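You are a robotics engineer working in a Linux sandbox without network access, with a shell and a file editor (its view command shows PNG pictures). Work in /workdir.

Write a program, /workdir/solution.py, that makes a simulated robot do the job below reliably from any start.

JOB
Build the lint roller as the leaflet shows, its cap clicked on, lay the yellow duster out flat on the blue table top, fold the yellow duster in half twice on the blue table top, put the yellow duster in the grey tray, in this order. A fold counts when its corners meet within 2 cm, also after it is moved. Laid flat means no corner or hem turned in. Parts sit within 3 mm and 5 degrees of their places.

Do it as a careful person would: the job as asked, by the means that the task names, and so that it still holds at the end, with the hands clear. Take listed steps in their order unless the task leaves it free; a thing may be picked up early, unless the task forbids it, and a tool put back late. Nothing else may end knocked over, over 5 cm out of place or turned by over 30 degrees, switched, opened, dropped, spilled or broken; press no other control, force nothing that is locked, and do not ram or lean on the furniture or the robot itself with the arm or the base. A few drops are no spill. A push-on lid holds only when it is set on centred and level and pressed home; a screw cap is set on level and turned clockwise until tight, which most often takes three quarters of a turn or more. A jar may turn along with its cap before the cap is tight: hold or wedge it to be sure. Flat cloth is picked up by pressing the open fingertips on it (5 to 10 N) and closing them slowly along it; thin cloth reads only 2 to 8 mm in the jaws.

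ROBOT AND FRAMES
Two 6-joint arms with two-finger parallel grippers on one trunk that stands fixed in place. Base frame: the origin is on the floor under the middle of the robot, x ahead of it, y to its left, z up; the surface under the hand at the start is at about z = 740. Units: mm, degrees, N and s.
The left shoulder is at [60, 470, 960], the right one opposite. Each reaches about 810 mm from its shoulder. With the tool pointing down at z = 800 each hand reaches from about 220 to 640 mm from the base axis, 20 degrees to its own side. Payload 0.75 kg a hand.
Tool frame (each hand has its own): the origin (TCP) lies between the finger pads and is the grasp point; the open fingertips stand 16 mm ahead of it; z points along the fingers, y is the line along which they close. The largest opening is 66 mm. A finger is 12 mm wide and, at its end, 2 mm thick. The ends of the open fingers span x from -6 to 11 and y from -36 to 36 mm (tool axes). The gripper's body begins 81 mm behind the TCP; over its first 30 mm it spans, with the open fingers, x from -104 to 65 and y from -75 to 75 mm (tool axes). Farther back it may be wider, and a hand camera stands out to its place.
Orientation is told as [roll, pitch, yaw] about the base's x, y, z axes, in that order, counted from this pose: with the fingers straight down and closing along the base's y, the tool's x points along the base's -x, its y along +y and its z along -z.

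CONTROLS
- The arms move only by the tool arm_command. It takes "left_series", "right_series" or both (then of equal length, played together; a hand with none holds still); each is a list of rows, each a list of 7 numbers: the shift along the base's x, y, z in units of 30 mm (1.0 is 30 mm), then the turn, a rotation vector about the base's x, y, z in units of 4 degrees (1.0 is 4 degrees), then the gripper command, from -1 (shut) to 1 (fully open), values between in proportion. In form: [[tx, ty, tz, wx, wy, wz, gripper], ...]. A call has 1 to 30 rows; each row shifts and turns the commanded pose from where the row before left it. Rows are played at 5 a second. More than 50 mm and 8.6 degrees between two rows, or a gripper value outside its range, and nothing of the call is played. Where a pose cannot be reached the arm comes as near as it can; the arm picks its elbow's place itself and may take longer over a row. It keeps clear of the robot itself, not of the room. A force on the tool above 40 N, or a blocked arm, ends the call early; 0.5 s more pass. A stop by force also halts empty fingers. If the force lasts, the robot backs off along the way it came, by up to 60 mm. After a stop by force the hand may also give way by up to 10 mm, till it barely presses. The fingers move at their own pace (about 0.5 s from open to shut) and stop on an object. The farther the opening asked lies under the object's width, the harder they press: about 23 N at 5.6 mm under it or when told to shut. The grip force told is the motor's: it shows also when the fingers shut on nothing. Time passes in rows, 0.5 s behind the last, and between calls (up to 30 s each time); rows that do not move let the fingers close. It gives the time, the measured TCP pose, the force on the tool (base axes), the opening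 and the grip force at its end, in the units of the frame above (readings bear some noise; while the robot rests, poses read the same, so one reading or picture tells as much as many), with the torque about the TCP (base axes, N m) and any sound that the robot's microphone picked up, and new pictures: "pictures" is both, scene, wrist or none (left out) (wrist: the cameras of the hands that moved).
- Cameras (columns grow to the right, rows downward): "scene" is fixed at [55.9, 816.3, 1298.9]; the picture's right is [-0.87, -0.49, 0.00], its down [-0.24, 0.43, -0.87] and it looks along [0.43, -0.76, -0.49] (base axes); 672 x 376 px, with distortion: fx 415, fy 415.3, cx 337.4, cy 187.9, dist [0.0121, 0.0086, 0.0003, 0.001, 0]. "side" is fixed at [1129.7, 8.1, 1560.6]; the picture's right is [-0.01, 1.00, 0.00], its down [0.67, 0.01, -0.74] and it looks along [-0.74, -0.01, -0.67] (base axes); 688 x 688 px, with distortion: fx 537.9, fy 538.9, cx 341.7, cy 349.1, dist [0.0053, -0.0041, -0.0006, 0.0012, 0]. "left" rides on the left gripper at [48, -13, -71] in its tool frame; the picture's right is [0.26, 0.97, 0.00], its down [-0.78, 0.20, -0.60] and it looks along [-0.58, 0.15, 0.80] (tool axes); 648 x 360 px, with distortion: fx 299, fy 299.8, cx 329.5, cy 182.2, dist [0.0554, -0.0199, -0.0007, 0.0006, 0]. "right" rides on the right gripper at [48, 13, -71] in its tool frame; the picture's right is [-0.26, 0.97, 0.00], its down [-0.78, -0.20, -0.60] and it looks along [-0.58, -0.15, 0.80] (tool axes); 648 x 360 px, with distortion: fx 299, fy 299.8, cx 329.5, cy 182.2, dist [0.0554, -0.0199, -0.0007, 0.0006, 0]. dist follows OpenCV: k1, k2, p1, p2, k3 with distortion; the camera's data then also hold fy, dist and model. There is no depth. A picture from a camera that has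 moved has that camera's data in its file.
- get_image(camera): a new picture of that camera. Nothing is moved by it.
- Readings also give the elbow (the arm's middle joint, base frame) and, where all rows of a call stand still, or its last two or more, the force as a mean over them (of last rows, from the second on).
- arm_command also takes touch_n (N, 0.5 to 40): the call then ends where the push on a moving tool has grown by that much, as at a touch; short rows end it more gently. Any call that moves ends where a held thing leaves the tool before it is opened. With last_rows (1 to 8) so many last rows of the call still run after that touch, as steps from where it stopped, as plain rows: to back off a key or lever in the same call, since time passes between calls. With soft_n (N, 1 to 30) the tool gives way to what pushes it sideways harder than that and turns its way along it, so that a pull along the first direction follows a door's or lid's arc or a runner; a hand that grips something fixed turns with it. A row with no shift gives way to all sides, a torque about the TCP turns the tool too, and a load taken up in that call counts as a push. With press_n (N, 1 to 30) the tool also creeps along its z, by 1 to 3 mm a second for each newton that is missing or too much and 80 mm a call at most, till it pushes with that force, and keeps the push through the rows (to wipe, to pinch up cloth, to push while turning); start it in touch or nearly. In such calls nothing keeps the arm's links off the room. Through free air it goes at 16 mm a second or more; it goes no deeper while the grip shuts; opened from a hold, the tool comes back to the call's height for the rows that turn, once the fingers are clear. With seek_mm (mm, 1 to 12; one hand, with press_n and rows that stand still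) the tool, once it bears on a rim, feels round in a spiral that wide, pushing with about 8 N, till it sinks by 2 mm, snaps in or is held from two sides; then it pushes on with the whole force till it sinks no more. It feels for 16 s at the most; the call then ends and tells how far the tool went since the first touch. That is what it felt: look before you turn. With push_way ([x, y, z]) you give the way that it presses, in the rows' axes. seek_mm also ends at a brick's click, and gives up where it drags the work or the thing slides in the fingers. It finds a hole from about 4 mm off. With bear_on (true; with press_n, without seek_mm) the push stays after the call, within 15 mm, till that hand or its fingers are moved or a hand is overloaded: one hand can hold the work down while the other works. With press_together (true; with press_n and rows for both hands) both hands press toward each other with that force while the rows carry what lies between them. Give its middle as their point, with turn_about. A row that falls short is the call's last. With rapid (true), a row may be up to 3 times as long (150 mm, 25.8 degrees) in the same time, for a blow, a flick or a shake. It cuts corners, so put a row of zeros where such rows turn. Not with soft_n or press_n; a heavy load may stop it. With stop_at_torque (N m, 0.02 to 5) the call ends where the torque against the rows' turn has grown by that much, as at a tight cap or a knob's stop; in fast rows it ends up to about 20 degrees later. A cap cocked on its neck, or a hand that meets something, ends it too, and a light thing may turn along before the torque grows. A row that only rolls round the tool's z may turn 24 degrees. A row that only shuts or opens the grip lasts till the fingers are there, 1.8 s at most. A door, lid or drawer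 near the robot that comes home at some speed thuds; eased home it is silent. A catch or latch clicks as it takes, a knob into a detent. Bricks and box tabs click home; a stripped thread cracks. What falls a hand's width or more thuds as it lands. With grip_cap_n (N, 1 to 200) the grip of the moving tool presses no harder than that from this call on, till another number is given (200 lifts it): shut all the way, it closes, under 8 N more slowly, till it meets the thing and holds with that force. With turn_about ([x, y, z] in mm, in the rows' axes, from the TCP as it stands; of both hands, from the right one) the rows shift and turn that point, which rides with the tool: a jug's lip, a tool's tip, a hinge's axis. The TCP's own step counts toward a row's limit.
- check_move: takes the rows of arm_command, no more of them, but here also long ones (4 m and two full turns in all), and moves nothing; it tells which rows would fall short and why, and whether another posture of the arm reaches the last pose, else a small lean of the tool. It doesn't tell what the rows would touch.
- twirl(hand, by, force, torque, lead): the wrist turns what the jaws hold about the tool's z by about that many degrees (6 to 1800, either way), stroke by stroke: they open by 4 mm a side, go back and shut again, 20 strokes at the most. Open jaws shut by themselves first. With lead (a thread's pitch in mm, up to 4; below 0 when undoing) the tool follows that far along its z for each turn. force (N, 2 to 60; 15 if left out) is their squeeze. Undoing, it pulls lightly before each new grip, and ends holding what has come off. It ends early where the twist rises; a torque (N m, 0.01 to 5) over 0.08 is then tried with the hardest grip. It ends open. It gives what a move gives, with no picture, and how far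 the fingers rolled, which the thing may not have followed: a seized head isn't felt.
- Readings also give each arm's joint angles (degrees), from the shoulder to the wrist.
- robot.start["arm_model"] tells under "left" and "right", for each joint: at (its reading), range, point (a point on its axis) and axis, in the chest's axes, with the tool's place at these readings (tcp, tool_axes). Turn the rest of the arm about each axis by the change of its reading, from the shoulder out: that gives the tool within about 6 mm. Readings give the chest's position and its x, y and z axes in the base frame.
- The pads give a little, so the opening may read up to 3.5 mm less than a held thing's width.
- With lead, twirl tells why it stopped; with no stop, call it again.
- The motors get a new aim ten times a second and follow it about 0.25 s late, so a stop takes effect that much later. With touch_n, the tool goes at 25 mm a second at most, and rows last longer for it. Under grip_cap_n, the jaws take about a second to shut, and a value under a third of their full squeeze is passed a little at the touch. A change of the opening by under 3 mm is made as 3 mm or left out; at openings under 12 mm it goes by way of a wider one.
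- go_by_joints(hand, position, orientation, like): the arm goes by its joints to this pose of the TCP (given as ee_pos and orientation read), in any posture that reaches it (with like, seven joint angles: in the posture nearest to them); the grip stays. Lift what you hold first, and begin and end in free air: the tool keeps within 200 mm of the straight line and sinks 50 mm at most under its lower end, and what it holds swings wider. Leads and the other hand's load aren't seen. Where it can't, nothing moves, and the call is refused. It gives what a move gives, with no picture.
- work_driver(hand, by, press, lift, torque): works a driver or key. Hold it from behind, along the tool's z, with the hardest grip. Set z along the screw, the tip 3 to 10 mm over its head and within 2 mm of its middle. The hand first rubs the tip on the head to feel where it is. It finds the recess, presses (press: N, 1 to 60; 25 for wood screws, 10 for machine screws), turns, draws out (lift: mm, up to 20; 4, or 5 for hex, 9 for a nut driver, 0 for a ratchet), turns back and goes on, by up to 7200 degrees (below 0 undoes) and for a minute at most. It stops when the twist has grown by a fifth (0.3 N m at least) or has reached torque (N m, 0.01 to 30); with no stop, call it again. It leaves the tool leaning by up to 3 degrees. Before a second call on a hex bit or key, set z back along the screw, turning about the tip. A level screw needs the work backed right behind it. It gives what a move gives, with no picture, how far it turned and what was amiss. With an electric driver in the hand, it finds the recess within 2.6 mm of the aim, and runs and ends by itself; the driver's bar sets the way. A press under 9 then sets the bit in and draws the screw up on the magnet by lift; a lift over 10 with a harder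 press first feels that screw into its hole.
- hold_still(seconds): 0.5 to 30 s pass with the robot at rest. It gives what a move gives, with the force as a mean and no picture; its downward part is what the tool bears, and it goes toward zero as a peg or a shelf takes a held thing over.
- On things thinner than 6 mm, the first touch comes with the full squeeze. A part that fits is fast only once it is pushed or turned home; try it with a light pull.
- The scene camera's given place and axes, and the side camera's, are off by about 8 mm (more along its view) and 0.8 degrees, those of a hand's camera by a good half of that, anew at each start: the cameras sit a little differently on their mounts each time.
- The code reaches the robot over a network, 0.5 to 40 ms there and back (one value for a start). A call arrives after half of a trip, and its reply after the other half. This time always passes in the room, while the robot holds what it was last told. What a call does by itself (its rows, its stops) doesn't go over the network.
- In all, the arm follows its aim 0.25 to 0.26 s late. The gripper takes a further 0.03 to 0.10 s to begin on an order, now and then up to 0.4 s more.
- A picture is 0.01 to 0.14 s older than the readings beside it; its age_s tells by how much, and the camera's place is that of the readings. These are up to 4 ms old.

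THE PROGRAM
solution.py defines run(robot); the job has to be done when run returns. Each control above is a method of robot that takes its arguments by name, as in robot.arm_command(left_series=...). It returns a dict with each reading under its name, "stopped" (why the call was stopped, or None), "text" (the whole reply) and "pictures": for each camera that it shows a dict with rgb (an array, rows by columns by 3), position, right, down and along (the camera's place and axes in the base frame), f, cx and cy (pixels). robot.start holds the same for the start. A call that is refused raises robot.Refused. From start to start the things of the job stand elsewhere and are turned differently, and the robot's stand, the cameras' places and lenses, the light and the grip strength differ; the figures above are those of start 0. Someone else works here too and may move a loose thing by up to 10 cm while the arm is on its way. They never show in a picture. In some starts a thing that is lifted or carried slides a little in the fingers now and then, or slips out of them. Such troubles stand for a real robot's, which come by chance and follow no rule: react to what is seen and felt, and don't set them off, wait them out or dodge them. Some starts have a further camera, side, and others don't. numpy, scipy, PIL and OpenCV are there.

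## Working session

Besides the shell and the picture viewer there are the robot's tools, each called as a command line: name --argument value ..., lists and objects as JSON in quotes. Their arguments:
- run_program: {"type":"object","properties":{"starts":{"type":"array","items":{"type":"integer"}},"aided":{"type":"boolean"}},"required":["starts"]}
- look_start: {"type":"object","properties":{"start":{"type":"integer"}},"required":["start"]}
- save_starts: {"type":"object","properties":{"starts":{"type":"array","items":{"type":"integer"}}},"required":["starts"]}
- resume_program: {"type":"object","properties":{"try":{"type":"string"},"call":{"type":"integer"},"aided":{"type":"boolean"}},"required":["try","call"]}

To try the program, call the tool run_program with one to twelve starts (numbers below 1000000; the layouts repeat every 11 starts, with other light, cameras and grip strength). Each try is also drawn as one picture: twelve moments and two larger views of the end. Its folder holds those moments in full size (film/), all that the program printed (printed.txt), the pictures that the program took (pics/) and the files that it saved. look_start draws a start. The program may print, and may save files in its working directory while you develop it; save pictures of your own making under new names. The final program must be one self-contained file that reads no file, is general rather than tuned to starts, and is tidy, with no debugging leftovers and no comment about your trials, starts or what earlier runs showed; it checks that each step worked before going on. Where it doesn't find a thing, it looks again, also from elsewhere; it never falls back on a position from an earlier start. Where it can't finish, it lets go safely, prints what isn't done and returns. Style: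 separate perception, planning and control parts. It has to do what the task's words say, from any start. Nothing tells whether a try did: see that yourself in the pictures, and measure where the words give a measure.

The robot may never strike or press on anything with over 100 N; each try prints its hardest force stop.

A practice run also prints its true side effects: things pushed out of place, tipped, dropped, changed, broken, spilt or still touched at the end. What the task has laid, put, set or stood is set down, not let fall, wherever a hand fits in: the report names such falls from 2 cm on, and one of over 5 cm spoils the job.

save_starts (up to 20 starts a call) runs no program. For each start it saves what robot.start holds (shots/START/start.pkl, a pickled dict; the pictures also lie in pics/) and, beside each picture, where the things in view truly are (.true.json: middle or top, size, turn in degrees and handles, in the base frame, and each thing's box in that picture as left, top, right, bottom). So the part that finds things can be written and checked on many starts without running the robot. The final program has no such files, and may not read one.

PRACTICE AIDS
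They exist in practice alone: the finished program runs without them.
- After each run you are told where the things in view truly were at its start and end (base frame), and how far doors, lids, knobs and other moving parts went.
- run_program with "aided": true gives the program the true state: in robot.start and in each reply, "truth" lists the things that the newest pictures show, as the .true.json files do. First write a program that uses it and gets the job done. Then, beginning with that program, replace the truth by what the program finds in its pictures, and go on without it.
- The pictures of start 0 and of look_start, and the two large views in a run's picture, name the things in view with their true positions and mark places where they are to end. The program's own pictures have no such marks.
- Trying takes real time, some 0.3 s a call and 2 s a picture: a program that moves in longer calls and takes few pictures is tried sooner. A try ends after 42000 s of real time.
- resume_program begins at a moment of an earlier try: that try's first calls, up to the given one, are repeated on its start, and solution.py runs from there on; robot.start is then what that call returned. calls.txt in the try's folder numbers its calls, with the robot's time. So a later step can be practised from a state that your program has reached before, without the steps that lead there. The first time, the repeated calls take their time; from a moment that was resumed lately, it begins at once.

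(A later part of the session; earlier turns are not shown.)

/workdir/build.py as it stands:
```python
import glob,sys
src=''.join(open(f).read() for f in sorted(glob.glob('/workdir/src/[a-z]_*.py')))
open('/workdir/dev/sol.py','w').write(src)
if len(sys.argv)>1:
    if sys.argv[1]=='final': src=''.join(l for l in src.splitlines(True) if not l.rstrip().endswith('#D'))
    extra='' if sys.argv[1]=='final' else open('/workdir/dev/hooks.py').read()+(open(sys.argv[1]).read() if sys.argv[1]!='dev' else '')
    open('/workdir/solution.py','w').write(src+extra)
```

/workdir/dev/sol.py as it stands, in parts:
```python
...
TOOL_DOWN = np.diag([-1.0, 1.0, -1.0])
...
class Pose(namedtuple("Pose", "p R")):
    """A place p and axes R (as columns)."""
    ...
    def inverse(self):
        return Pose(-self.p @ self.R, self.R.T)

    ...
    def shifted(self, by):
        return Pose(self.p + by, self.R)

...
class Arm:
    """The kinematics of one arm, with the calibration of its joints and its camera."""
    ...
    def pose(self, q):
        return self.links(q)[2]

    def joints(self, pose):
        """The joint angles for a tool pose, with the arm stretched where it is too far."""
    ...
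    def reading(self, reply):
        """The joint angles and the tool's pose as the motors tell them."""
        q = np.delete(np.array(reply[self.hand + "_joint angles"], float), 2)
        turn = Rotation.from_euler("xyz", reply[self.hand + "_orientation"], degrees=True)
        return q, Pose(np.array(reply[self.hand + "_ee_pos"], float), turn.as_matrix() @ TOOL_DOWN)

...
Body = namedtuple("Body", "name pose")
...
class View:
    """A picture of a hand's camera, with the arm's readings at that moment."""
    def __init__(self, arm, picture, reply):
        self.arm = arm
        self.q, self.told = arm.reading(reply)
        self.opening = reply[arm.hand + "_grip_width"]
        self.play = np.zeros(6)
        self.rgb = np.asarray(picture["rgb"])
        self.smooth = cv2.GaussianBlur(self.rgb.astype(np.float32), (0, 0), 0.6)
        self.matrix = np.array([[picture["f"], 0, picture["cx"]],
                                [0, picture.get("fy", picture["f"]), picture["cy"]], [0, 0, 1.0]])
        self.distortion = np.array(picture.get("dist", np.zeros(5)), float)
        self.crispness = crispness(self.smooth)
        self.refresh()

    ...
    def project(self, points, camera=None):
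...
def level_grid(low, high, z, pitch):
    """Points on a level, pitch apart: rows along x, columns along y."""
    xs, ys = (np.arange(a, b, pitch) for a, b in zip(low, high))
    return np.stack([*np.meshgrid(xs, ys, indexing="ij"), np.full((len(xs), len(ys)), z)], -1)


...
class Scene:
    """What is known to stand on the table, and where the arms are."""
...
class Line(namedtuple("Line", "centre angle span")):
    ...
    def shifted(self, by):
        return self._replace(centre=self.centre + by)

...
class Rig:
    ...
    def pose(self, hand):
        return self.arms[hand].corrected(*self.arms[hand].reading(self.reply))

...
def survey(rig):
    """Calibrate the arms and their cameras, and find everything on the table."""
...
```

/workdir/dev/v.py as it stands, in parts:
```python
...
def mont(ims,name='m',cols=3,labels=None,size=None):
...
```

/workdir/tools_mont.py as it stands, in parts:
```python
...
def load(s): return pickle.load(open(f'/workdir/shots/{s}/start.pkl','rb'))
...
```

run_program --starts '[124,125,126,127,128,129,130,131,132,133,134,135]'

```text
start 124: the program ran to its end; ended at 1540 s after 1024 calls; force stops 0; side effects: none; picture: runs/133_start124/film.png
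truly, at the start (base frame, mm): roller drum middle [322.0, 168.0, 784.0], turned -48.0 degrees; bearing ring middle [306.0, 338.0, 746.0], turned -147.0 degrees; fresh lint roll middle [402.0, 222.0, 790.0], turned 15.0 degrees; roller cover middle [610.0, 371.0, 802.0], turned -35.0 degrees; roller end cap middle [212.0, 192.0, 749.0], turned 137.0 degrees; yellow duster middle [517.0, -117.0, 762.0], its own corners [[605.0, -31.0, 768.0], [506.0, -91.0, 741.0], [398.0, -151.0, 741.0], [585.0, -128.0, 768.0]], 20% lying open; blue table top top [560.0, -45.0, 740.0], turned -90.0 degrees; tray top [390.0, -390.0, 744.0], turned -90.0 degrees; lint roller handle middle [490.0, 225.0, 849.0], turned -90.0 degrees
truly, at the end (base frame, mm): roller drum middle [490.0, 224.0, 897.0], turned -74.0 degrees; bearing ring middle [490.0, 225.0, 847.0], turned -34.0 degrees; fresh lint roll middle [491.0, 224.0, 891.0], turned -17.0 degrees; roller cover middle [491.0, 225.0, 903.0], turned -4.0 degrees; roller end cap middle [490.0, 225.0, 951.0], turned -76.0 degrees; yellow duster middle [351.0, -349.0, 750.0], its own corners [[271.0, -271.0, 749.0], [273.0, -272.0, 752.0], [275.0, -271.0, 751.0], [273.0, -293.0, 768.0]], 24% lying open; blue table top top [560.0, -45.0, 740.0], turned -90.0 degrees; tray top [390.0, -390.0, 744.0], turned -90.0 degrees; grey tray middle [390.0, -390.0, 755.0], turned -90.0 degrees; lint roller handle middle [490.0, 225.0, 849.0], turned -89.0 degrees

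start 125: the program ran to its end; ended at 3928 s after 2492 calls; force stops 0; side effects: none; picture: runs/133_start125/film.png
truly, at the start (base frame, mm): roller drum middle [251.0, 101.0, 784.0], turned -35.0 degrees; bearing ring middle [523.0, 111.0, 746.0], turned -113.0 degrees; fresh lint roll middle [421.0, 366.0, 790.0], turned -69.0 degrees; roller cover middle [262.0, 370.0, 802.0], turned 33.0 degrees; roller end cap middle [434.0, 210.0, 749.0], turned 3.0 degrees; yellow duster middle [494.0, -39.0, 763.0], its own corners [[543.0, 60.0, 745.0], [477.0, -35.0, 741.0], [392.0, -90.0, 742.0], [566.0, -65.0, 742.0]], 18% lying open; blue table top top [560.0, 5.0, 740.0], turned -90.0 degrees; tray top [390.0, -340.0, 744.0], turned -90.0 degrees; lint roller handle middle [490.0, 275.0, 849.0], turned -90.0 degrees; grey tray middle [390.0, -340.0, 755.0], turned -90.0 degrees; leaflet middle [713.0, 274.0, 873.0], turned -107.0 degrees
truly, at the end (base frame, mm): roller drum middle [490.0, 276.0, 897.0], turned 76.0 degrees; bearing ring middle [490.0, 276.0, 847.0], turned -107.0 degrees; fresh lint roll middle [490.0, 277.0, 891.0], turned -13.0 degrees; roller cover middle [489.0, 277.0, 903.0], turned 137.0 degrees; roller end cap middle [490.0, 275.0, 951.0], turned -3.0 degrees; yellow duster middle [351.0, -6.0, 743.0], its own corners [[220.0, -175.0, 756.0], [509.0, -172.0, 741.0], [522.0, 168.0, 746.0], [218.0, 125.0, 745.0]], 85% lying open; blue table top top [560.0, 5.0, 740.0], turned -90.0 degrees; tray top [390.0, -340.0, 744.0], turned -90.0 degrees; grey tray middle [390.0, -340.0, 755.0], turned -90.0 degrees; lint roller handle middle [490.0, 275.0, 849.0], turned -80.0 degrees
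Spreading the duster anew: the corners of the duster's 2 layers don't meet.
Spreading the duster anew: the duster's hem doesn't lie open.
Spreading the duster anew: the duster's hem doesn't lie open.
Spreading the duster anew: the duster doesn't lie as a rectangle of 350 by 175 mm.
Spreading the duster anew: the duster's hem doesn't lie open.
Spreading the duster anew: the duster's hem doesn't lie open.
Giving up: the time is up. Not done: lay the duster out flat; fold the duster twice; put the duster in the tray.

start 126: the program ran to its end; ended at 4066 s after 2534 calls; force stops 0; side effects: none; picture: runs/133_start126/film.png
truly, at the start (base frame, mm): roller drum middle [413.0, 390.0, 784.0], turned 163.0 degrees; bearing ring middle [302.0, 156.0, 746.0], turned 130.0 degrees; fresh lint roll middle [336.0, 308.0, 790.0], turned -88.0 degrees; roller cover middle [456.0, 470.0, 802.0], turned -41.0 degrees; roller end cap middle [225.0, 356.0, 749.0], turned 158.0 degrees; yellow duster middle [383.0, -14.0, 761.0], its own corners [[452.0, 73.0, 748.0], [373.0, -22.0, 741.0], [281.0, -45.0, 742.0], [448.0, -35.0, 749.0]], 18% lying open; blue table top top [510.0, 5.0, 740.0], turned -90.0 degrees; tray top [340.0, -340.0, 744.0], turned -90.0 degrees; lint roller handle middle [440.0, 275.0, 849.0], turned -90.0 degrees
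truly, at the end (base frame, mm): roller drum middle [440.0, 275.0, 897.0], turned 126.0 degrees; bearing ring middle [440.0, 275.0, 847.0], turned -67.0 degrees; fresh lint roll middle [441.0, 275.0, 891.0], turned -21.0 degrees; roller cover middle [441.0, 274.0, 903.0], turned 15.0 degrees; roller end cap middle [440.0, 275.0, 951.0], turned -66.0 degrees; yellow duster middle [403.0, -32.0, 742.0], its own corners [[234.0, 153.0, 741.0], [554.0, 107.0, 748.0], [565.0, -214.0, 756.0], [225.0, -194.0, 752.0]], 97% lying open; blue table top top [510.0, 5.0, 740.0], turned -90.0 degrees; tray top [340.0, -340.0, 744.0], turned -90.0 degrees; grey tray middle [340.0, -340.0, 755.0], turned -90.0 degrees; lint roller handle middle [440.0, 275.0, 849.0], turned -88.0 degrees; leaflet middle [637.0, 366.0, 873.0], turned -99.0 degrees
Spreading the duster anew: the duster's hem doesn't lie open.
Spreading the duster anew: the duster doesn't come to lie flat.
Spreading the duster anew: there is no room to take the duster's edge.
Spreading the duster anew: the duster's hem doesn't lie open.
Giving up: the time is up. Not done: lay the duster out flat; fold the duster twice; put the duster in the tray.

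start 127: the program ran to its end; ended at 1504 s after 1007 calls; force stops 0; side effects: none; picture: runs/133_start127/film.png
truly, at the start (base frame, mm): roller drum middle [305.0, 225.0, 784.0], turned -10.0 degrees; bearing ring middle [315.0, 154.0, 746.0], turned 12.0 degrees; fresh lint roll middle [294.0, 307.0, 790.0], turned 143.0 degrees; roller cover middle [383.0, 344.0, 802.0], turned 117.0 degrees; roller end cap middle [458.0, 109.0, 749.0], turned -11.0 degrees; yellow duster middle [422.0, -101.0, 760.0], its own corners [[473.0, -1.0, 754.0], [415.0, -100.0, 741.0], [336.0, -178.0, 741.0], [451.0, -89.0, 790.0]], 18% lying open; blue table top top [510.0, -45.0, 740.0], turned -90.0 degrees; tray top [340.0, -390.0, 744.0], turned -90.0 degrees; lint roller handle middle [440.0, 225.0, 849.0], turned -90.0 degrees; grey tray middle [340.0, -390.0, 755.0], turned -90.0 degrees
truly, at the end (base frame, mm): roller drum middle [440.0, 225.0, 897.0], turned -74.0 degrees; bearing ring middle [440.0, 225.0, 847.0], turned -51.0 degrees; fresh lint roll middle [439.0, 224.0, 891.0], turned 45.0 degrees; roller cover middle [439.0, 222.0, 903.0], turned -175.0 degrees; roller end cap middle [440.0, 225.0, 951.0], turned -48.0 degrees; yellow duster middle [307.0, -358.0, 751.0], its own corners [[222.0, -273.0, 745.0], [231.0, -269.0, 769.0], [231.0, -271.0, 747.0], [372.0, -425.0, 774.0]], 24% lying open; blue table top top [510.0, -45.0, 740.0], turned -90.0 degrees; tray top [340.0, -390.0, 744.0], turned -90.0 degrees; grey tray middle [340.0, -390.0, 755.0], turned -90.0 degrees; lint roller handle middle [440.0, 225.0, 849.0], turned -96.0 degrees

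start 128: the program ran to its end; ended at 1803 s after 1241 calls; force stops 0; side effects: none; picture: runs/133_start128/film.png
truly, at the start (base frame, mm): roller drum middle [393.0, 209.0, 784.0], turned 146.0 degrees; bearing ring middle [357.0, 27.0, 746.0], turned -159.0 degrees; fresh lint roll middle [316.0, 329.0, 790.0], turned -138.0 degrees; roller cover middle [490.0, 236.0, 802.0], turned -123.0 degrees; roller end cap middle [293.0, 104.0, 749.0], turned -70.0 degrees; yellow duster middle [516.0, -216.0, 761.0], its own corners [[553.0, -104.0, 762.0], [509.0, -210.0, 741.0], [432.0, -316.0, 741.0], [584.0, -200.0, 750.0]], 18% lying open; blue table top top [560.0, -145.0, 740.0], turned -90.0 degrees; tray top [390.0, -490.0, 744.0], turned -90.0 degrees; lint roller handle middle [490.0, 125.0, 849.0], turned -90.0 degrees; leaflet middle [684.0, 126.0, 873.0], turned -88.0 degrees
truly, at the end (base frame, mm): roller drum middle [490.0, 125.0, 897.0], turned 100.0 degrees; bearing ring middle [490.0, 125.0, 847.0], turned -164.0 degrees; fresh lint roll middle [489.0, 126.0, 891.0], turned -84.0 degrees; roller cover middle [490.0, 126.0, 903.0], turned -95.0 degrees; roller end cap middle [490.0, 125.0, 951.0], turned -43.0 degrees; yellow duster middle [356.0, -459.0, 750.0], its own corners [[272.0, -370.0, 758.0], [385.0, -502.0, 775.0], [269.0, -376.0, 765.0], [273.0, -376.0, 763.0]], 24% lying open; blue table top top [560.0, -145.0, 740.0], turned -90.0 degrees; tray top [389.0, -490.0, 744.0], turned -90.0 degrees; grey tray middle [389.0, -490.0, 755.0], turned -90.0 degrees; model drawer unit middle [330.0, 730.0, 769.0], turned -90.0 degrees
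Spreading the duster anew: the duster's hem doesn't lie open.

start 129: the program ran to its end; ended at 3638 s after 2328 calls; force stops 0; side effects: none; picture: runs/133_start129/film.png
truly, at the start (base frame, mm): roller drum middle [483.0, 105.0, 784.0], turned 107.0 degrees; bearing ring middle [421.0, 382.0, 746.0], turned 118.0 degrees; fresh lint roll middle [259.0, 358.0, 790.0], turned 22.0 degrees; roller cover middle [397.0, 261.0, 802.0], turned -131.0 degrees; roller end cap middle [393.0, 124.0, 749.0], turned -100.0 degrees; yellow duster middle [448.0, -138.0, 758.0], its own corners [[474.0, -24.0, 763.0], [438.0, -124.0, 741.0], [386.0, -263.0, 741.0], [515.0, -126.0, 773.0]], 18% lying open; blue table top top [560.0, -95.0, 740.0], turned -90.0 degrees; tray top [390.0, -440.0, 744.0], turned -90.0 degrees; lint roller handle middle [490.0, 175.0, 849.0], turned -90.0 degrees; grey tray middle [390.0, -440.0, 755.0], turned -90.0 degrees
truly, at the end (base frame, mm): roller drum middle [490.0, 175.0, 897.0], turned 42.0 degrees; bearing ring middle [490.0, 175.0, 847.0], turned -164.0 degrees; fresh lint roll middle [489.0, 175.0, 891.0], turned 105.0 degrees; roller cover middle [490.0, 174.0, 903.0], turned -73.0 degrees; roller end cap middle [490.0, 175.0, 951.0], turned -106.0 degrees; yellow duster middle [349.0, -402.0, 751.0], its own corners [[269.0, -330.0, 761.0], [278.0, -319.0, 764.0], [277.0, -321.0, 747.0], [275.0, -322.0, 745.0]], 24% lying open; blue table top top [560.0, -95.0, 740.0], turned -90.0 degrees; tray top [389.0, -439.0, 744.0], turned -90.0 degrees; grey tray middle [389.0, -439.0, 755.0], turned -90.0 degrees; lint roller handle middle [490.0, 175.0, 849.0], turned -88.0 degrees
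Spreading the duster anew: a tip of the duster can't be pinched.
Spreading the duster anew: the corners of the duster's 4 layers don't meet.
Spreading the duster anew: the duster's tail can't be pinched.
Spreading the duster anew: the duster's hem doesn't lie open.
Spreading the duster anew: the corners of the duster's 2 layers don't meet.
Spreading the duster anew: the duster's hem doesn't lie open.

start 130: the program ran to its end; ended at 3337 s after 2137 calls; force stops 0; side effects: none; picture: runs/133_start130/film.png
truly, at the start (base frame, mm): roller drum middle [344.0, 177.0, 784.0], turned -156.0 degrees; bearing ring middle [303.0, 370.0, 746.0], turned -155.0 degrees; fresh lint roll middle [278.0, -59.0, 790.0], turned -131.0 degrees; roller cover middle [270.0, 251.0, 802.0], turned 89.0 degrees; roller end cap middle [423.0, 366.0, 749.0], turned 129.0 degrees; yellow duster middle [507.0, -85.0, 758.0], its own corners [[542.0, 35.0, 759.0], [503.0, -64.0, 741.0], [428.0, -197.0, 741.0], [565.0, -73.0, 797.0]], 20% lying open; blue table top top [560.0, -95.0, 740.0], turned -90.0 degrees; tray top [390.0, -440.0, 744.0], turned -90.0 degrees; lint roller handle middle [490.0, 175.0, 849.0], turned -90.0 degrees; grey tray middle [390.0, -440.0, 755.0], turned -90.0 degrees
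truly, at the end (base frame, mm): roller drum middle [489.0, 175.0, 897.0], turned 103.0 degrees; bearing ring middle [489.0, 175.0, 847.0], turned -76.0 degrees; fresh lint roll middle [489.0, 176.0, 891.0], turned -73.0 degrees; roller cover middle [489.0, 175.0, 903.0], turned 177.0 degrees; roller end cap middle [490.0, 175.0, 951.0], turned 161.0 degrees; yellow duster middle [349.0, -404.0, 750.0], its own corners [[269.0, -332.0, 773.0], [270.0, -322.0, 749.0], [269.0, -321.0, 751.0], [271.0, -324.0, 767.0]], 24% lying open; blue table top top [560.0, -95.0, 740.0], turned -90.0 degrees; tray top [388.0, -439.0, 744.0], turned -90.0 degrees; grey tray middle [388.0, -439.0, 755.0], turned -90.0 degrees
Spreading the duster anew: the corners of the duster's 2 layers don't meet.
Spreading the duster anew: the duster's edges don't meet.
Spreading the duster anew: the duster's edges don't meet.

start 131: the program ran to its end; ended at 3893 s after 2426 calls; force stops 0; side effects: none; picture: runs/133_start131/film.png
truly, at the start (base frame, mm): roller drum middle [400.0, 141.0, 784.0], turned -29.0 degrees; bearing ring middle [391.0, 42.0, 746.0], turned 112.0 degrees; fresh lint roll middle [481.0, 116.0, 790.0], turned 69.0 degrees; roller cover middle [302.0, 302.0, 802.0], turned -10.0 degrees; roller end cap middle [328.0, 136.0, 749.0], turned -124.0 degrees; yellow duster middle [462.0, -98.0, 761.0], its own corners [[515.0, 9.0, 756.0], [451.0, -92.0, 741.0], [358.0, -149.0, 741.0], [531.0, -105.0, 769.0]], 19% lying open; blue table top top [560.0, -45.0, 740.0], turned -90.0 degrees; tray top [390.0, -390.0, 744.0], turned -90.0 degrees; lint roller handle middle [490.0, 225.0, 849.0], turned -90.0 degrees; grey tray middle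 [390.0, -390.0, 755.0], turned -90.0 degrees
truly, at the end (base frame, mm): roller drum middle [490.0, 225.0, 897.0], turned -15.0 degrees; bearing ring middle [490.0, 225.0, 847.0], turned 106.0 degrees; fresh lint roll middle [490.0, 225.0, 891.0], turned 41.0 degrees; roller cover middle [491.0, 224.0, 903.0], turned 98.0 degrees; roller end cap middle [490.0, 225.0, 951.0], turned -108.0 degrees; yellow duster middle [402.0, -39.0, 743.0], its own corners [[244.0, -233.0, 745.0], [241.0, 95.0, 750.0], [542.0, 152.0, 742.0], [569.0, -177.0, 760.0]], 95% lying open; blue table top top [560.0, -45.0, 740.0], turned -90.0 degrees; tray top [390.0, -390.0, 744.0], turned -90.0 degrees; grey tray middle [390.0, -390.0, 755.0], turned -90.0 degrees; lint roller handle middle [490.0, 225.0, 849.0], turned -89.0 degrees
Spreading the duster anew: the corners of the duster's 2 layers don't meet.
Spreading the duster anew: the duster's hem doesn't lie open.
Spreading the duster anew: the duster's hem doesn't lie open.
Spreading the duster anew: the duster's hem doesn't lie open.
Spreading the duster anew: the duster has slipped out of the fingers.
Spreading the duster anew: the duster's hem doesn't lie open.
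Spreading the duster anew: the duster has slipped out of the fingers.
Giving up: the time is up. Not done: lay the duster out flat; fold the duster twice; put the duster in the tray.

start 132: the program ran to its end; ended at 1706 s after 1179 calls; force stops 0; side effects: none; picture: runs/133_start132/film.png
truly, at the start (base frame, mm): roller drum middle [359.0, 143.0, 784.0], turned 127.0 degrees; bearing ring middle [235.0, 122.0, 746.0], turned 3.0 degrees; fresh lint roll middle [333.0, 284.0, 790.0], turned -126.0 degrees; roller cover middle [460.0, 396.0, 802.0], turned -13.0 degrees; roller end cap middle [259.0, 361.0, 749.0], turned 2.0 degrees; yellow duster middle [444.0, -84.0, 762.0], its own corners [[485.0, 10.0, 771.0], [437.0, -81.0, 741.0], [375.0, -159.0, 743.0], [514.0, -83.0, 759.0]], 18% lying open; blue table top top [560.0, -45.0, 740.0], turned -90.0 degrees; tray top [390.0, -390.0, 744.0], turned -90.0 degrees; lint roller handle middle [490.0, 225.0, 849.0], turned -90.0 degrees; grey tray middle [390.0, -390.0, 755.0], turned -90.0 degrees
truly, at the end (base frame, mm): roller drum middle [490.0, 225.0, 897.0], turned 105.0 degrees; bearing ring middle [491.0, 225.0, 847.0], turned 150.0 degrees; fresh lint roll middle [491.0, 225.0, 891.0], turned -146.0 degrees; roller cover middle [493.0, 225.0, 903.0], turned 34.0 degrees; roller end cap middle [490.0, 225.0, 951.0], turned 82.0 degrees; yellow duster middle [351.0, -352.0, 750.0], its own corners [[267.0, -275.0, 768.0], [278.0, -271.0, 761.0], [270.0, -272.0, 745.0], [269.0, -291.0, 765.0]], 25% lying open; blue table top top [560.0, -45.0, 740.0], turned -90.0 degrees; tray top [388.0, -390.0, 744.0], turned -90.0 degrees; grey tray middle [388.0, -390.0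, 755.0], turned -90.0 degrees; lint roller handle middle [490.0, 225.0, 849.0], turned -90.0 degrees
Trying again: the roll has slipped out of the fingers.

start 133: the program ran to its end; ended at 3938 s after 2457 calls; force stops 0; side effects: none; picture: runs/133_start133/film.png
truly, at the start (base frame, mm): roller drum middle [360.0, 122.0, 784.0], turned -81.0 degrees; bearing ring middle [511.0, 365.0, 746.0], turned 53.0 degrees; fresh lint roll middle [301.0, 260.0, 790.0], turned 88.0 degrees; roller cover middle [377.0, 196.0, 802.0], turned 178.0 degrees; roller end cap middle [418.0, 327.0, 749.0], turned 86.0 degrees; yellow duster middle [536.0, -24.0, 763.0], its own corners [[595.0, 71.0, 746.0], [526.0, -4.0, 741.0], [431.0, -62.0, 741.0], [600.0, -45.0, 761.0]], 18% lying open; blue table top top [610.0, 5.0, 740.0], turned -90.0 degrees; tray top [440.0, -340.0, 744.0], turned -90.0 degrees; lint roller handle middle [540.0, 275.0, 849.0], turned -90.0 degrees; grey tray middle [440.0, -340.0, 755.0], turned -90.0 degrees
truly, at the end (base frame, mm): roller drum middle [540.0, 275.0, 897.0], turned -130.0 degrees; bearing ring middle [540.0, 275.0, 847.0], turned 103.0 degrees; fresh lint roll middle [539.0, 276.0, 891.0], turned 176.0 degrees; roller cover middle [541.0, 276.0, 903.0], turned -91.0 degrees; roller end cap middle [540.0, 275.0, 951.0], turned 145.0 degrees; yellow duster middle [421.0, -6.0, 743.0], its own corners [[586.0, -189.0, 747.0], [597.0, 161.0, 741.0], [300.0, 165.0, 741.0], [274.0, -159.0, 749.0]], 89% lying open; blue table top top [610.0, 5.0, 740.0], turned -90.0 degrees; tray top [440.0, -340.0, 744.0], turned -90.0 degrees; grey tray middle [440.0, -340.0, 755.0], turned -90.0 degrees;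 lint roller handle middle [540.0, 275.0, 849.0], turned -90.0 degrees
Spreading the duster anew: a tip of the duster can't be pinched.
Spreading the duster anew: the duster's hem doesn't lie open.
Spreading the duster anew: the duster doesn't lie as a rectangle of 175 by 175 mm.
Spreading the duster anew: the duster doesn't come to lie flat.
Spreading the duster anew: the duster's hem doesn't lie open.
Spreading the duster anew: the duster's hem doesn't lie open.
Giving up: the time is up. Not done: lay the duster out flat; fold the duster twice; put the duster in the tray.

start 134: the program ran to its end; ended at 3944 s after 2497 calls; force stops 0; side effects: none; picture: runs/133_start134/film.png
truly, at the start (base frame, mm): roller drum middle [417.0, 47.0, 784.0], turned 107.0 degrees; bearing ring middle [592.0, 145.0, 746.0], turned -58.0 degrees; fresh lint roll middle [532.0, 341.0, 790.0], turned 6.0 degrees; roller cover middle [389.0, 171.0, 802.0], turned 59.0 degrees; roller end cap middle [491.0, 131.0, 749.0], turned -148.0 degrees; yellow duster middle [489.0, -119.0, 763.0], its own corners [[559.0, -13.0, 761.0], [481.0, -103.0, 741.0], [383.0, -135.0, 741.0], [559.0, -143.0, 760.0]], 20% lying open; blue table top top [610.0, -45.0, 740.0], turned -90.0 degrees; tray top [440.0, -390.0, 744.0], turned -90.0 degrees; lint roller handle middle [540.0, 225.0, 849.0], turned -90.0 degrees; grey tray middle [440.0, -390.0, 755.0], turned -90.0 degrees
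truly, at the end (base frame, mm): roller drum middle [540.0, 225.0, 897.0], turned 152.0 degrees; bearing ring middle [540.0, 225.0, 847.0], turned -80.0 degrees; fresh lint roll middle [540.0, 224.0, 891.0], turned 40.0 degrees; roller cover middle [541.0, 225.0, 903.0], turned 110.0 degrees; roller end cap middle [540.0, 226.0, 951.0], turned -163.0 degrees; yellow duster middle [420.0, -44.0, 743.0], its own corners [[575.0, 149.0, 741.0], [602.0, -193.0, 752.0], [282.0, -232.0, 741.0], [277.0, 71.0, 741.0]], 94% lying open; blue table top top [610.0, -45.0, 740.0], turned -90.0 degrees; tray top [440.0, -390.0, 744.0], turned -90.0 degrees; grey tray middle [440.0, -390.0, 755.0], turned -90.0 degrees; lint roller handle middle [540.0, 225.0, 849.0], turned -89.0 degrees
Spreading the duster anew: the duster's hem doesn't lie open.
Spreading the duster anew: the duster doesn't come to lie flat.
Spreading the duster anew: the duster doesn't come to lie flat.
Spreading the duster anew: the duster doesn't come to lie flat.
Giving up: the time is up. Not done: lay the duster out flat; fold the duster twice; put the duster in the tray.

start 135: the program ran to its end; ended at 1386 s after 935 calls; force stops 0; side effects: none; picture: runs/133_start135/film.png
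truly, at the start (base frame, mm): roller drum middle [322.0, 169.0, 784.0], turned -48.0 degrees; bearing ring middle [306.0, 338.0, 746.0], turned -147.0 degrees; fresh lint roll middle [402.0, 222.0, 790.0], turned 15.0 degrees; roller cover middle [610.0, 371.0, 802.0], turned -35.0 degrees; roller end cap middle [212.0, 192.0, 749.0], turned 137.0 degrees; yellow duster middle [517.0, -117.0, 762.0], its own corners [[605.0, -31.0, 768.0], [506.0, -91.0, 741.0], [398.0, -151.0, 741.0], [585.0, -128.0, 768.0]], 20% lying open; blue table top top [560.0, -45.0, 740.0], turned -90.0 degrees; tray top [390.0, -390.0, 744.0], turned -90.0 degrees; lint roller handle middle [490.0, 225.0, 849.0], turned -90.0 degrees
truly, at the end (base frame, mm): roller drum middle [490.0, 225.0, 897.0], turned -72.0 degrees; bearing ring middle [490.0, 225.0, 847.0], turned -29.0 degrees; fresh lint roll middle [489.0, 225.0, 891.0], turned -25.0 degrees; roller cover middle [489.0, 224.0, 903.0], turned -5.0 degrees; roller end cap middle [490.0, 225.0, 951.0], turned -138.0 degrees; yellow duster middle [349.0, -351.0, 750.0], its own corners [[266.0, -285.0, 777.0], [277.0, -271.0, 751.0], [278.0, -270.0, 753.0], [269.0, -270.0, 756.0]], 24% lying open; blue table top top [560.0, -45.0, 740.0], turned -90.0 degrees; tray top [388.0, -390.0, 744.0], turned -90.0 degrees; grey tray middle [388.0, -390.0, 755.0], turned -90.0 degrees; lint roller handle middle [490.0, 225.0, 849.0], turned -89.0 degrees
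```

```bash
cd /workdir && cat > /tmp/m1.py <<'EOF'
import sys; sys.path.insert(0,'/workdir/dev')
from v import *
import os,re
def plist(r):
    fs=glob.glob(f'/workdir/runs/133_start{r}/pics/*.png'); return sorted(fs,key=lambda f:int(os.path.basename(f).split('_')[0]))
ims=[];lab=[]
for r in (124,127,128,129,130,132,135):
    fs=plist(r)
    for f in (fs[-4],fs[-3],fs[-2],fs[-1]):
        im=cv2.imread(f)[::-1,::-1,::-1]; ims.append(im[120:360,140:520]); lab.append(f'{r} {os.path.basename(f)[:-4]}')
mont(ims,'m',4,lab,(380,240))
EOF
python3 /tmp/m1.py; ls runs/133_start124/pics | wc -l; ls runs/133_start125/pics | wc -l; ls runs/133_start124/film
```

```text
426
844
00_0s.png
01_48s.png
02_96s.png
03_156s.png
04_253s.png
05_350s.png
06_537s.png
07_701s.png
08_868s.png
09_1069s.png
10_1253s.png
11_1540s.png
```

View /workdir/view/m.png

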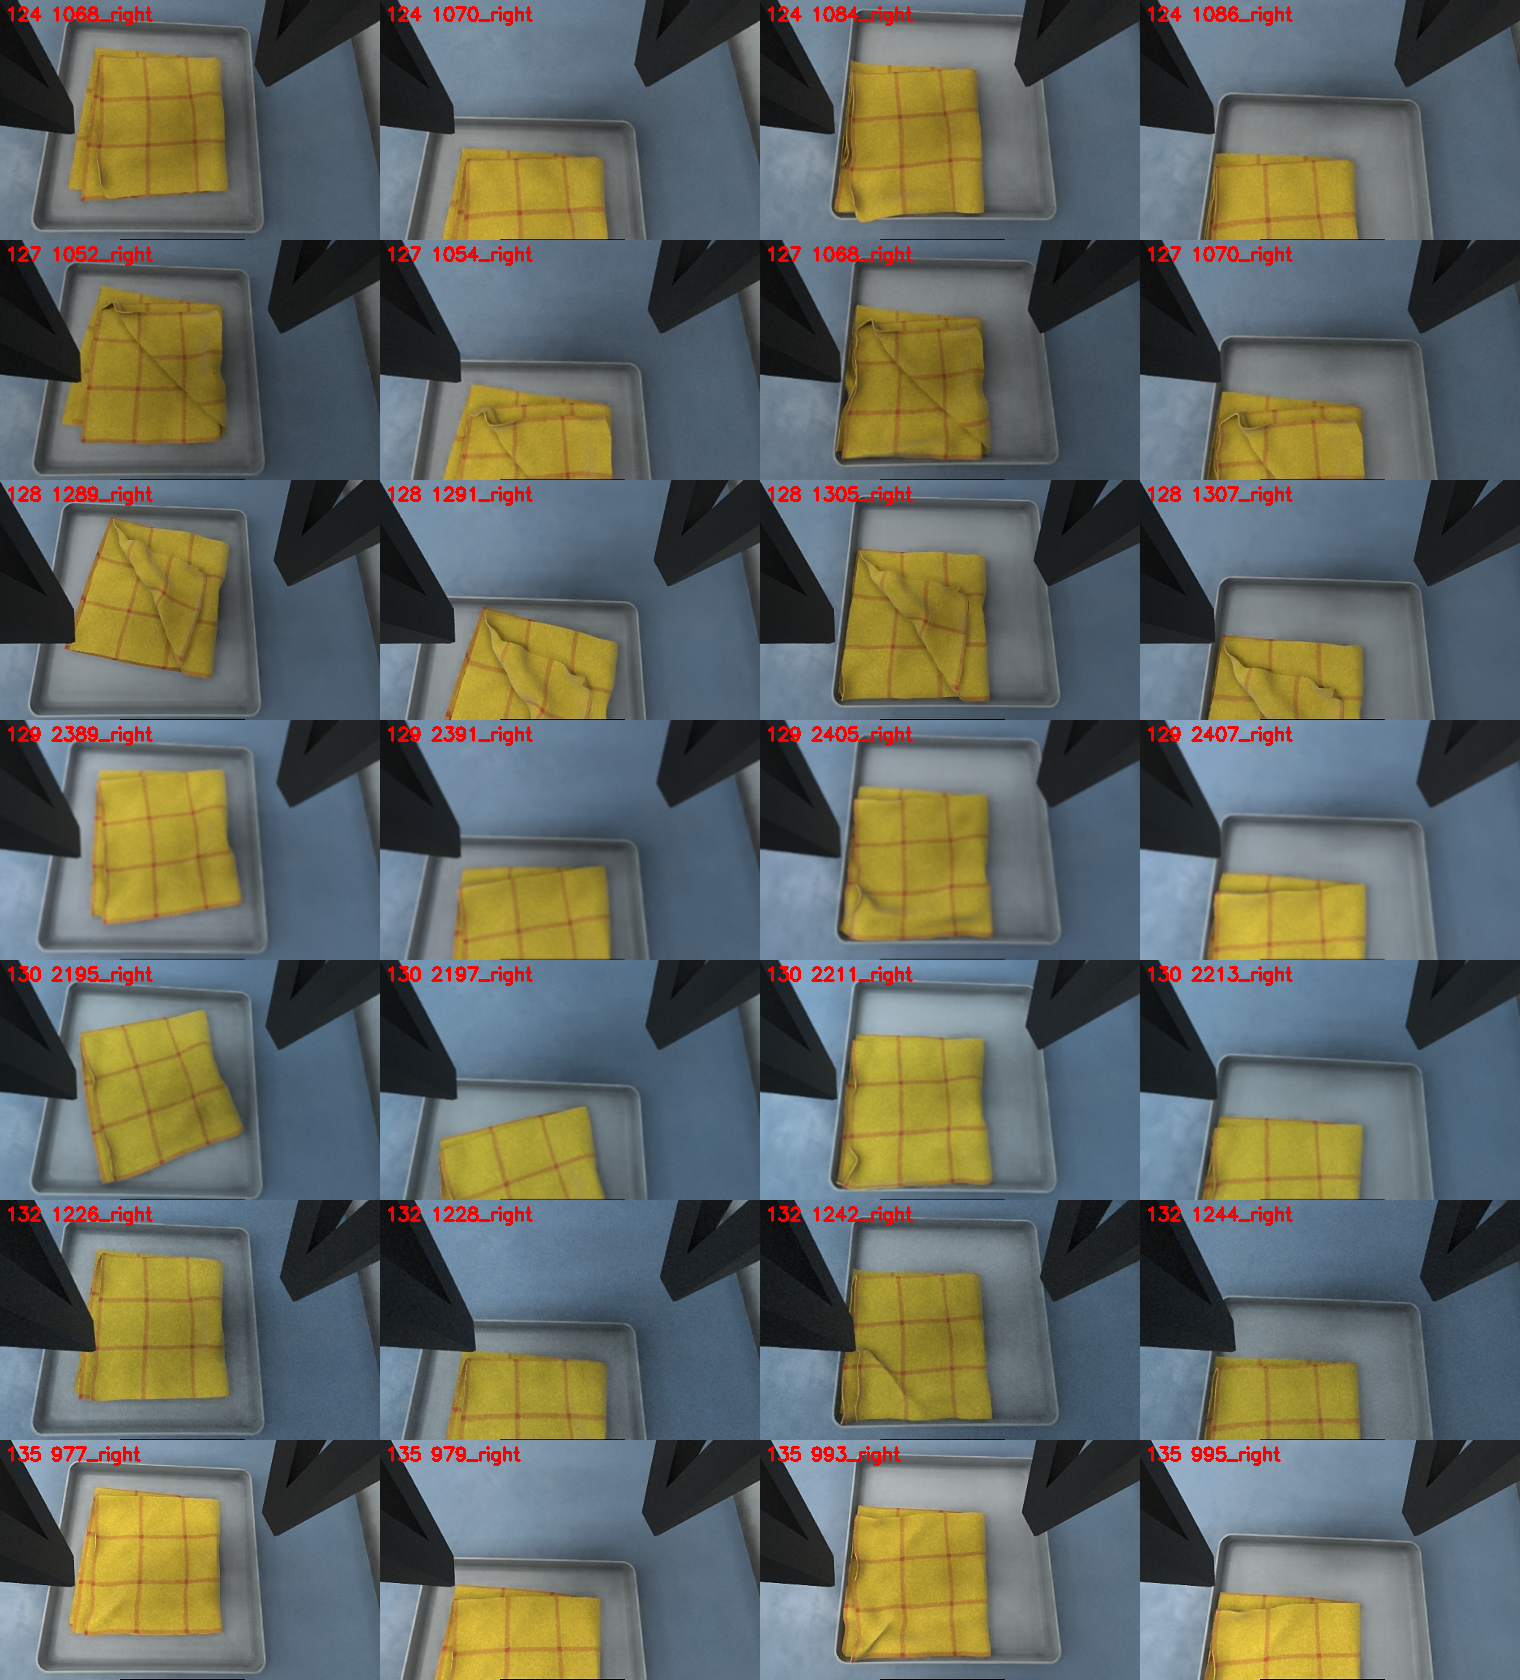

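```bash
cd /workdir && cat > dev/p.py <<'EOF'
import sys; sys.path.insert(0,'/workdir/dev')
from v import *
import os,re,json
def plist(r,run=133):
    fs=glob.glob(f'/workdir/runs/{run}_start{r}/pics/*.png'); return sorted(fs,key=lambda f:int(os.path.basename(f).split('_')[0]))
def num(f): return int(os.path.basename(f).split('_')[0])
def cam(f): return json.load(open(f[:-4]+'.json'))
def img(f): return cv2.imread(f)[::-1,::-1,::-1]
def high(r,z=900,run=133): return [f for f in plist(r,run) if num(f)>0 and cam(f)['position'][2]>z]
EOF
cat > /tmp/m1.py <<'EOF'
import sys; sys.path.insert(0,'/workdir/dev')
from p import *
ims=[];lab=[]
for r in (127,128):
    fs=plist(r)[-30:-6]
    for f in fs:
        ims.append(img(f)); lab.append(f'{r} {os.path.basename(f)[:-4]} z{cam(f)["position"][2]:.0f}')
mont(ims,'m',6,lab,(324,180))
EOF
python3 /tmp/m1.py
```

```text
(no output)
```

View /workdir/view/m.png

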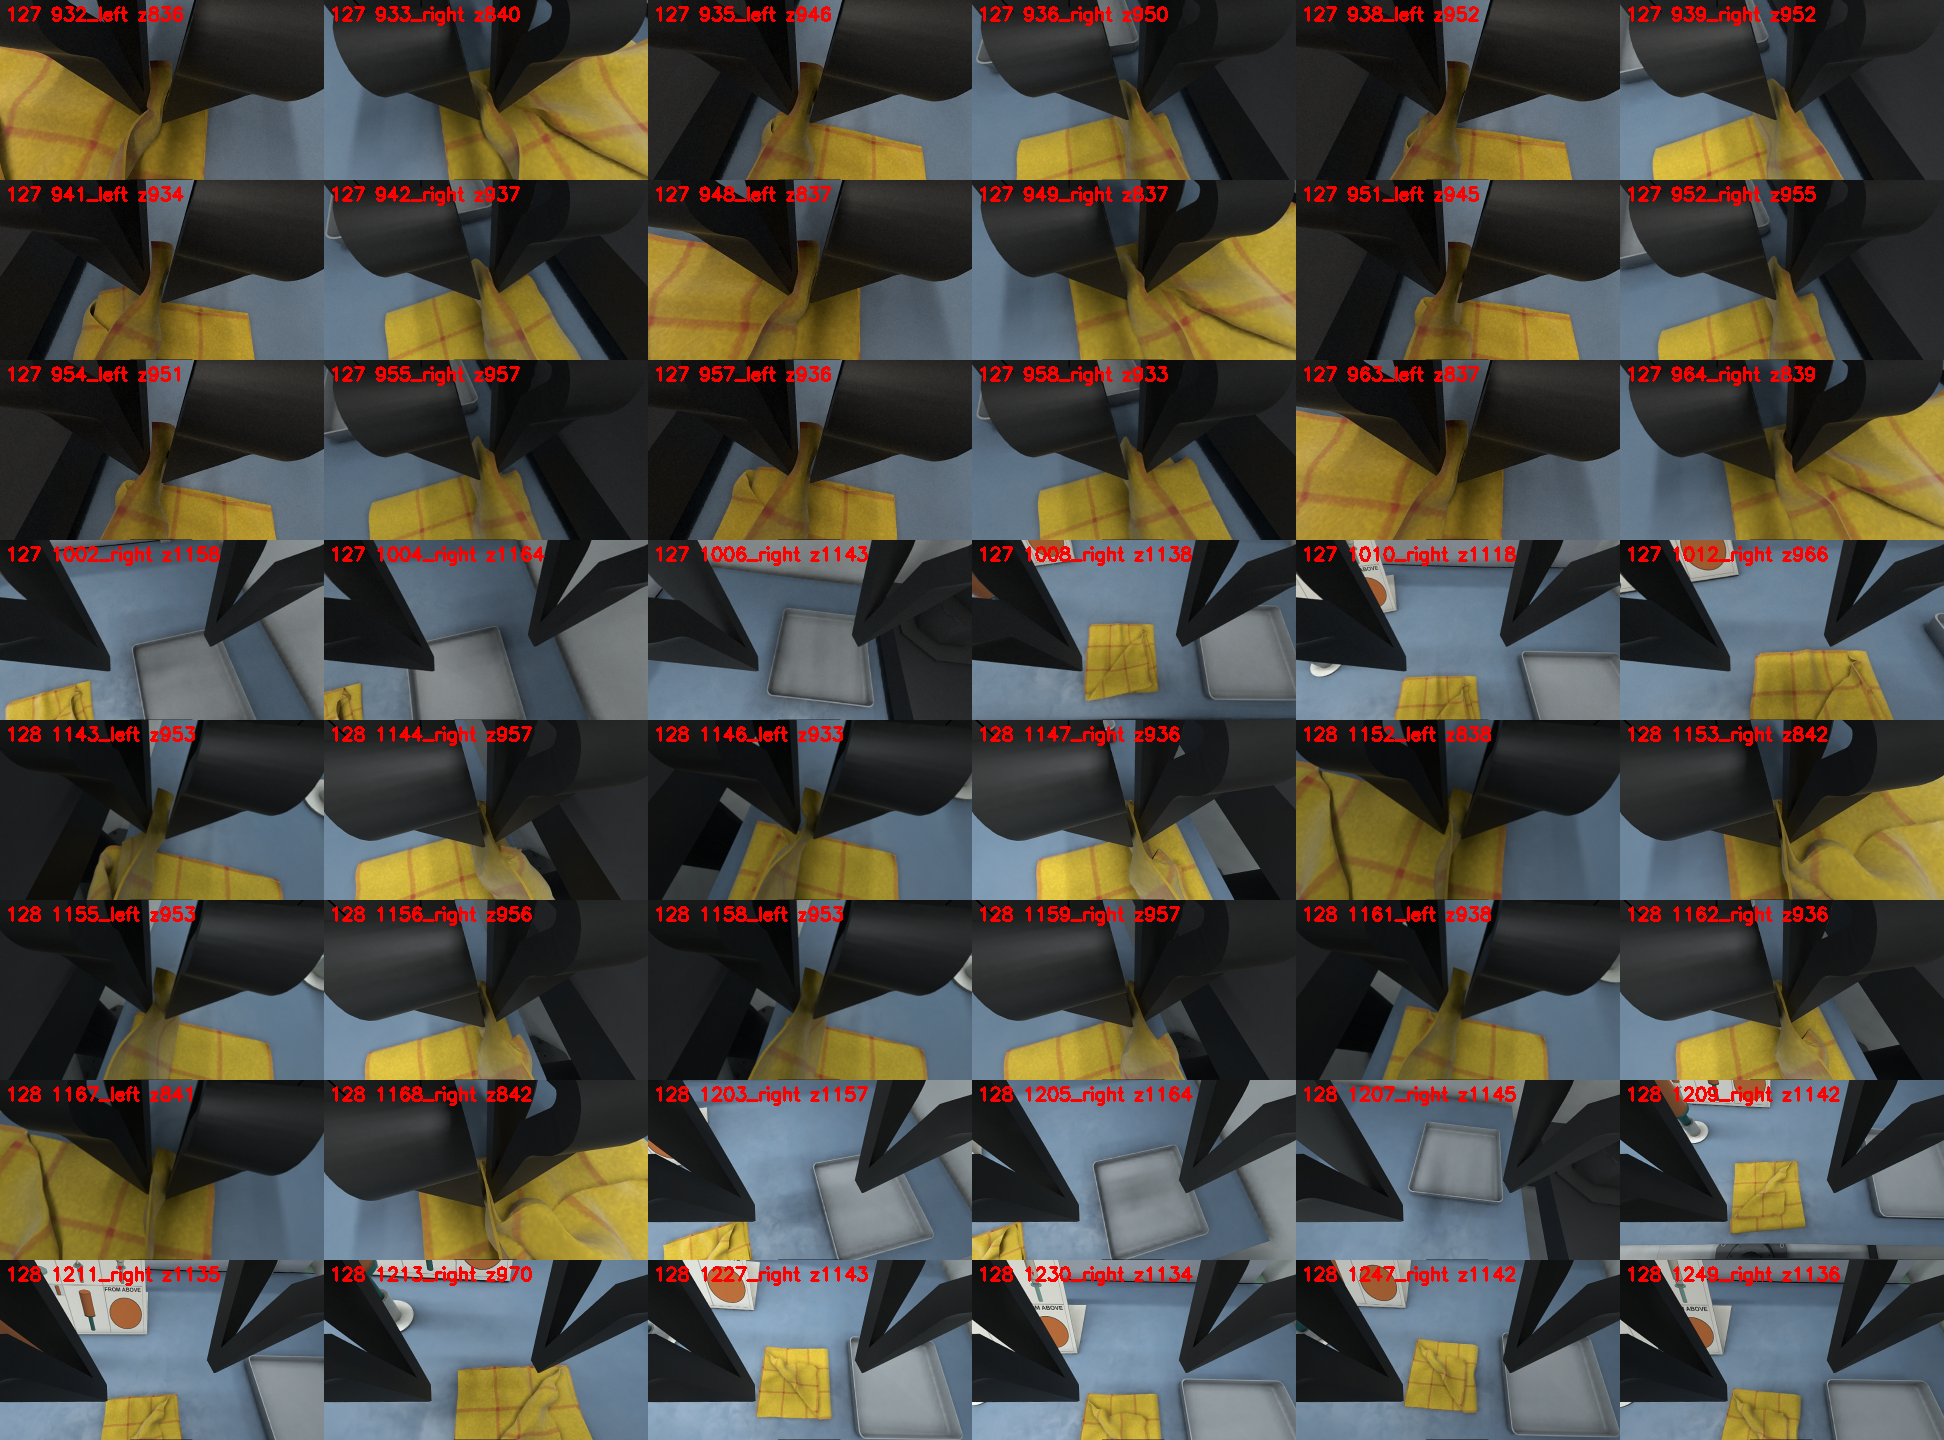

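```bash
cd /workdir && python3 build.py && cat >> dev/p.py <<'EOF'
sys.path.insert(0,'/workdir')
import importlib
S=importlib.import_module(os.environ.get('MOD','final_38000'))
from scipy.spatial.transform import Rotation
def hand_of(f): return os.path.basename(f)[:-4].split('_')[1]
def tool_of(f):
    c=cam(f); R=np.column_stack([c['right'],c['down'],c['along']]); u,_,vt=np.linalg.svd(R)
    return S.Pose(np.array(c['position']),u@vt)@S.Arm(hand_of(f)).mount.inverse()
def view_from(f,arm=None,opening=65.9):
    h=hand_of(f); c=cam(f); t=tool_of(f)
    if arm is None: arm=calib(os.path.dirname(os.path.dirname(f)))['arms'][h]
    reply={h+'_joint angles':np.insert(arm.joints(t),2,0),h+'_ee_pos':t.p,h+'_orientation':Rotation.from_matrix(t.R@S.TOOL_DOWN.T).as_euler('xyz',degrees=True),h+'_grip_width':opening}
    return S.View(arm,{**c,'rgb':cv2.imread(f)[...,::-1]},reply)
_C={}
def calib(d):
    if d not in _C:
        st=pickle.load(open(d+'/cal.pkl','rb')); arms={}
        for h,(o,m) in st['arms'].items(): arms[h]=S.Arm(h); arms[h].offsets=o; arms[h].mount=S.Pose(*m)
        sc=S.Scene(); sc.tray=S.Pose(*st['tray']); sc.front=st['front']; sc.leaflet=st['leaflet'] and S.Pose(*st['leaflet'])
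        p=S.Pose(*st['stand']); sc.bodies={'stand':S.Body('stand',p),'cover':S.Body('cover',p.shifted(101.2*S.UP))}
        _C[d]=dict(arms=arms,scene=sc)
    return _C[d]
def scene_of(r,run=133): return calib(f'/workdir/runs/{run}_start{r}')['scene']
def pic(r,n,run=133): return glob.glob(f'/workdir/runs/{run}_start{r}/pics/{n:03d}_*.png')[0]
def top(v,mid,half=130,z=745,pitch=1.0):
    g=S.level_grid(np.subtract(mid,half),np.add(mid,half),z,pitch); px=np.clip(v.project(g),-50,2000).astype(np.float32)
    return cv2.remap(v.rgb,px[...,0],px[...,1],cv2.INTER_CUBIC)[::-1,::-1]
EOF
cat > dev/cal133.py <<'EOF'
import sys; sys.path.insert(0,'/workdir/dev')
from p import *
for r in map(int,sys.argv[2:]):
    fs=iter([f for f in plist(r,sys.argv[1]) if num(f)>0])
    class R:
        arms={h:S.Arm(h) for h in S.HANDS}; scene=S.Scene()
        def travel(s,*a,**k): pass
        def look(s,h): f=next(fs); assert hand_of(f)==h; return view_from(f,s.arms[h])
    rig=R(); S.survey(rig); sc=rig.scene
    pickle.dump(dict(arms={h:(a.offsets,tuple(a.mount)) for h,a in rig.arms.items()},tray=tuple(sc.tray) if sc.tray else (sc.bodies['stand'].pose.p+[-100,-615,30],np.eye(3)),front=sc.front,leaflet=sc.leaflet and tuple(sc.leaflet),stand=tuple(sc.bodies['stand'].pose)),open(f'/workdir/runs/{sys.argv[1]}_start{r}/cal.pkl','wb'))
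    print(r,sc.bodies['stand'].pose.p,sc.tray and sc.tray.p,round(sc.front),[a.offsets for a in rig.arms.values()],flush=True)
EOF
export OMP_NUM_THREADS=1; time (python3 dev/cal133.py 133 124 125 126 127 128 129 & python3 dev/cal133.py 133 130 131 132 133 134 135; wait)
```

```text
124 [488.2 220.5 740. ] [ 382. -394.  770.] 192 [array([-0. ,  0.2, -0.4,  1.4,  0.3, -3.8]), array([-0.7, -0.1,  0.2, -0.1,  2. , -0.7])]
125 [493.7 275.9 740. ] [ 394. -338.  770.] 198 [array([ 0. ,  0.3, -0.7, -0.3,  0.1, -0.7]), array([ 0.2, -0.2,  0. , -1.4, -0.6,  1.5])]
130 [493.5 169.4 740. ] [ 382. -442.  770.] 196 [array([ 0.8, -0. ,  0.1, -0.1, -2.5,  3.3]), array([-2.5, -0.4,  0.1,  4. ,  2.7, -1.9])]
126 [444.7 274.9 740. ] [ 342. -338.  770.] 174 [array([-0.8,  0. , -0.4,  1.4, -0.8, -1.7]), array([-1. , -0.4,  0.4,  2. , -1.1, -1.5])]
131 [492.6 231.5 740. ] [ 398. -382.  770.] 200 [array([-1.5, -0.1, -0.1,  1.2,  0.8, -1. ]), array([-1.2, -0.6,  0. ,  4.9, -2.2, -0.1])]
127 [448.3 225.1 740. ] [ 350. -390.  770.] 178 [array([-1.1, -0.4,  0.1,  2.2, -2.4,  4.5]), array([-0.9, -0.2,  0.3,  2. , -2.2,  1.5])]
132 [487.9 224.8 740. ] [ 386. -390.  770.] 192 [array([-0.5,  0.1, -0.3,  0.7,  1.2, -2. ]), array([-1. , -0.5,  0.6,  2.3,  0.8,  3. ])]
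128 [494.8 121.9 740. ] [ 390. -494.  770.] 200 [array([-0.6,  0.3, -0.8,  1.9, -0.9, -1. ]), array([-0.3, -0.2,  0.2, -0.4,  0.2, -3.9])]
133 [534.8 277.6 740. ] [ 434. -334.  770.] 240 [array([ 0.1, -0. , -0.1, -0.8,  1.6, -0.7]), array([-1.2, -0.5,  0. ,  3.8,  1.6, -2.7])]
129 [490.2 174.7 740. ] [ 386. -438.  770.] 196 [array([-0. ,  0.1, -0.3, -0.2,  0.4,  1.2]), array([-0.9, -0.3,  0. ,  2. ,  1. , -1.4])]
134 [543.  221.7 740. ] [ 438. -390.  770.] 244 [array([ 1.6,  0.2, -0.3, -2.9, -1.6, -3.9]), array([-0.1, -0.1, -0.4, -0.4,  1. ,  3.7])]
135 [489.3 220.5 740. ] [ 382. -394.  770.] 192 [array([-0.2,  0.1, -0.6,  1.4,  0.3, -3.9]), array([-0.7, -0. ,  0.2, -0.2,  2.1, -0.9])]
real	1m0.165s
user	1m47.611s
sys	0m0.763s
```

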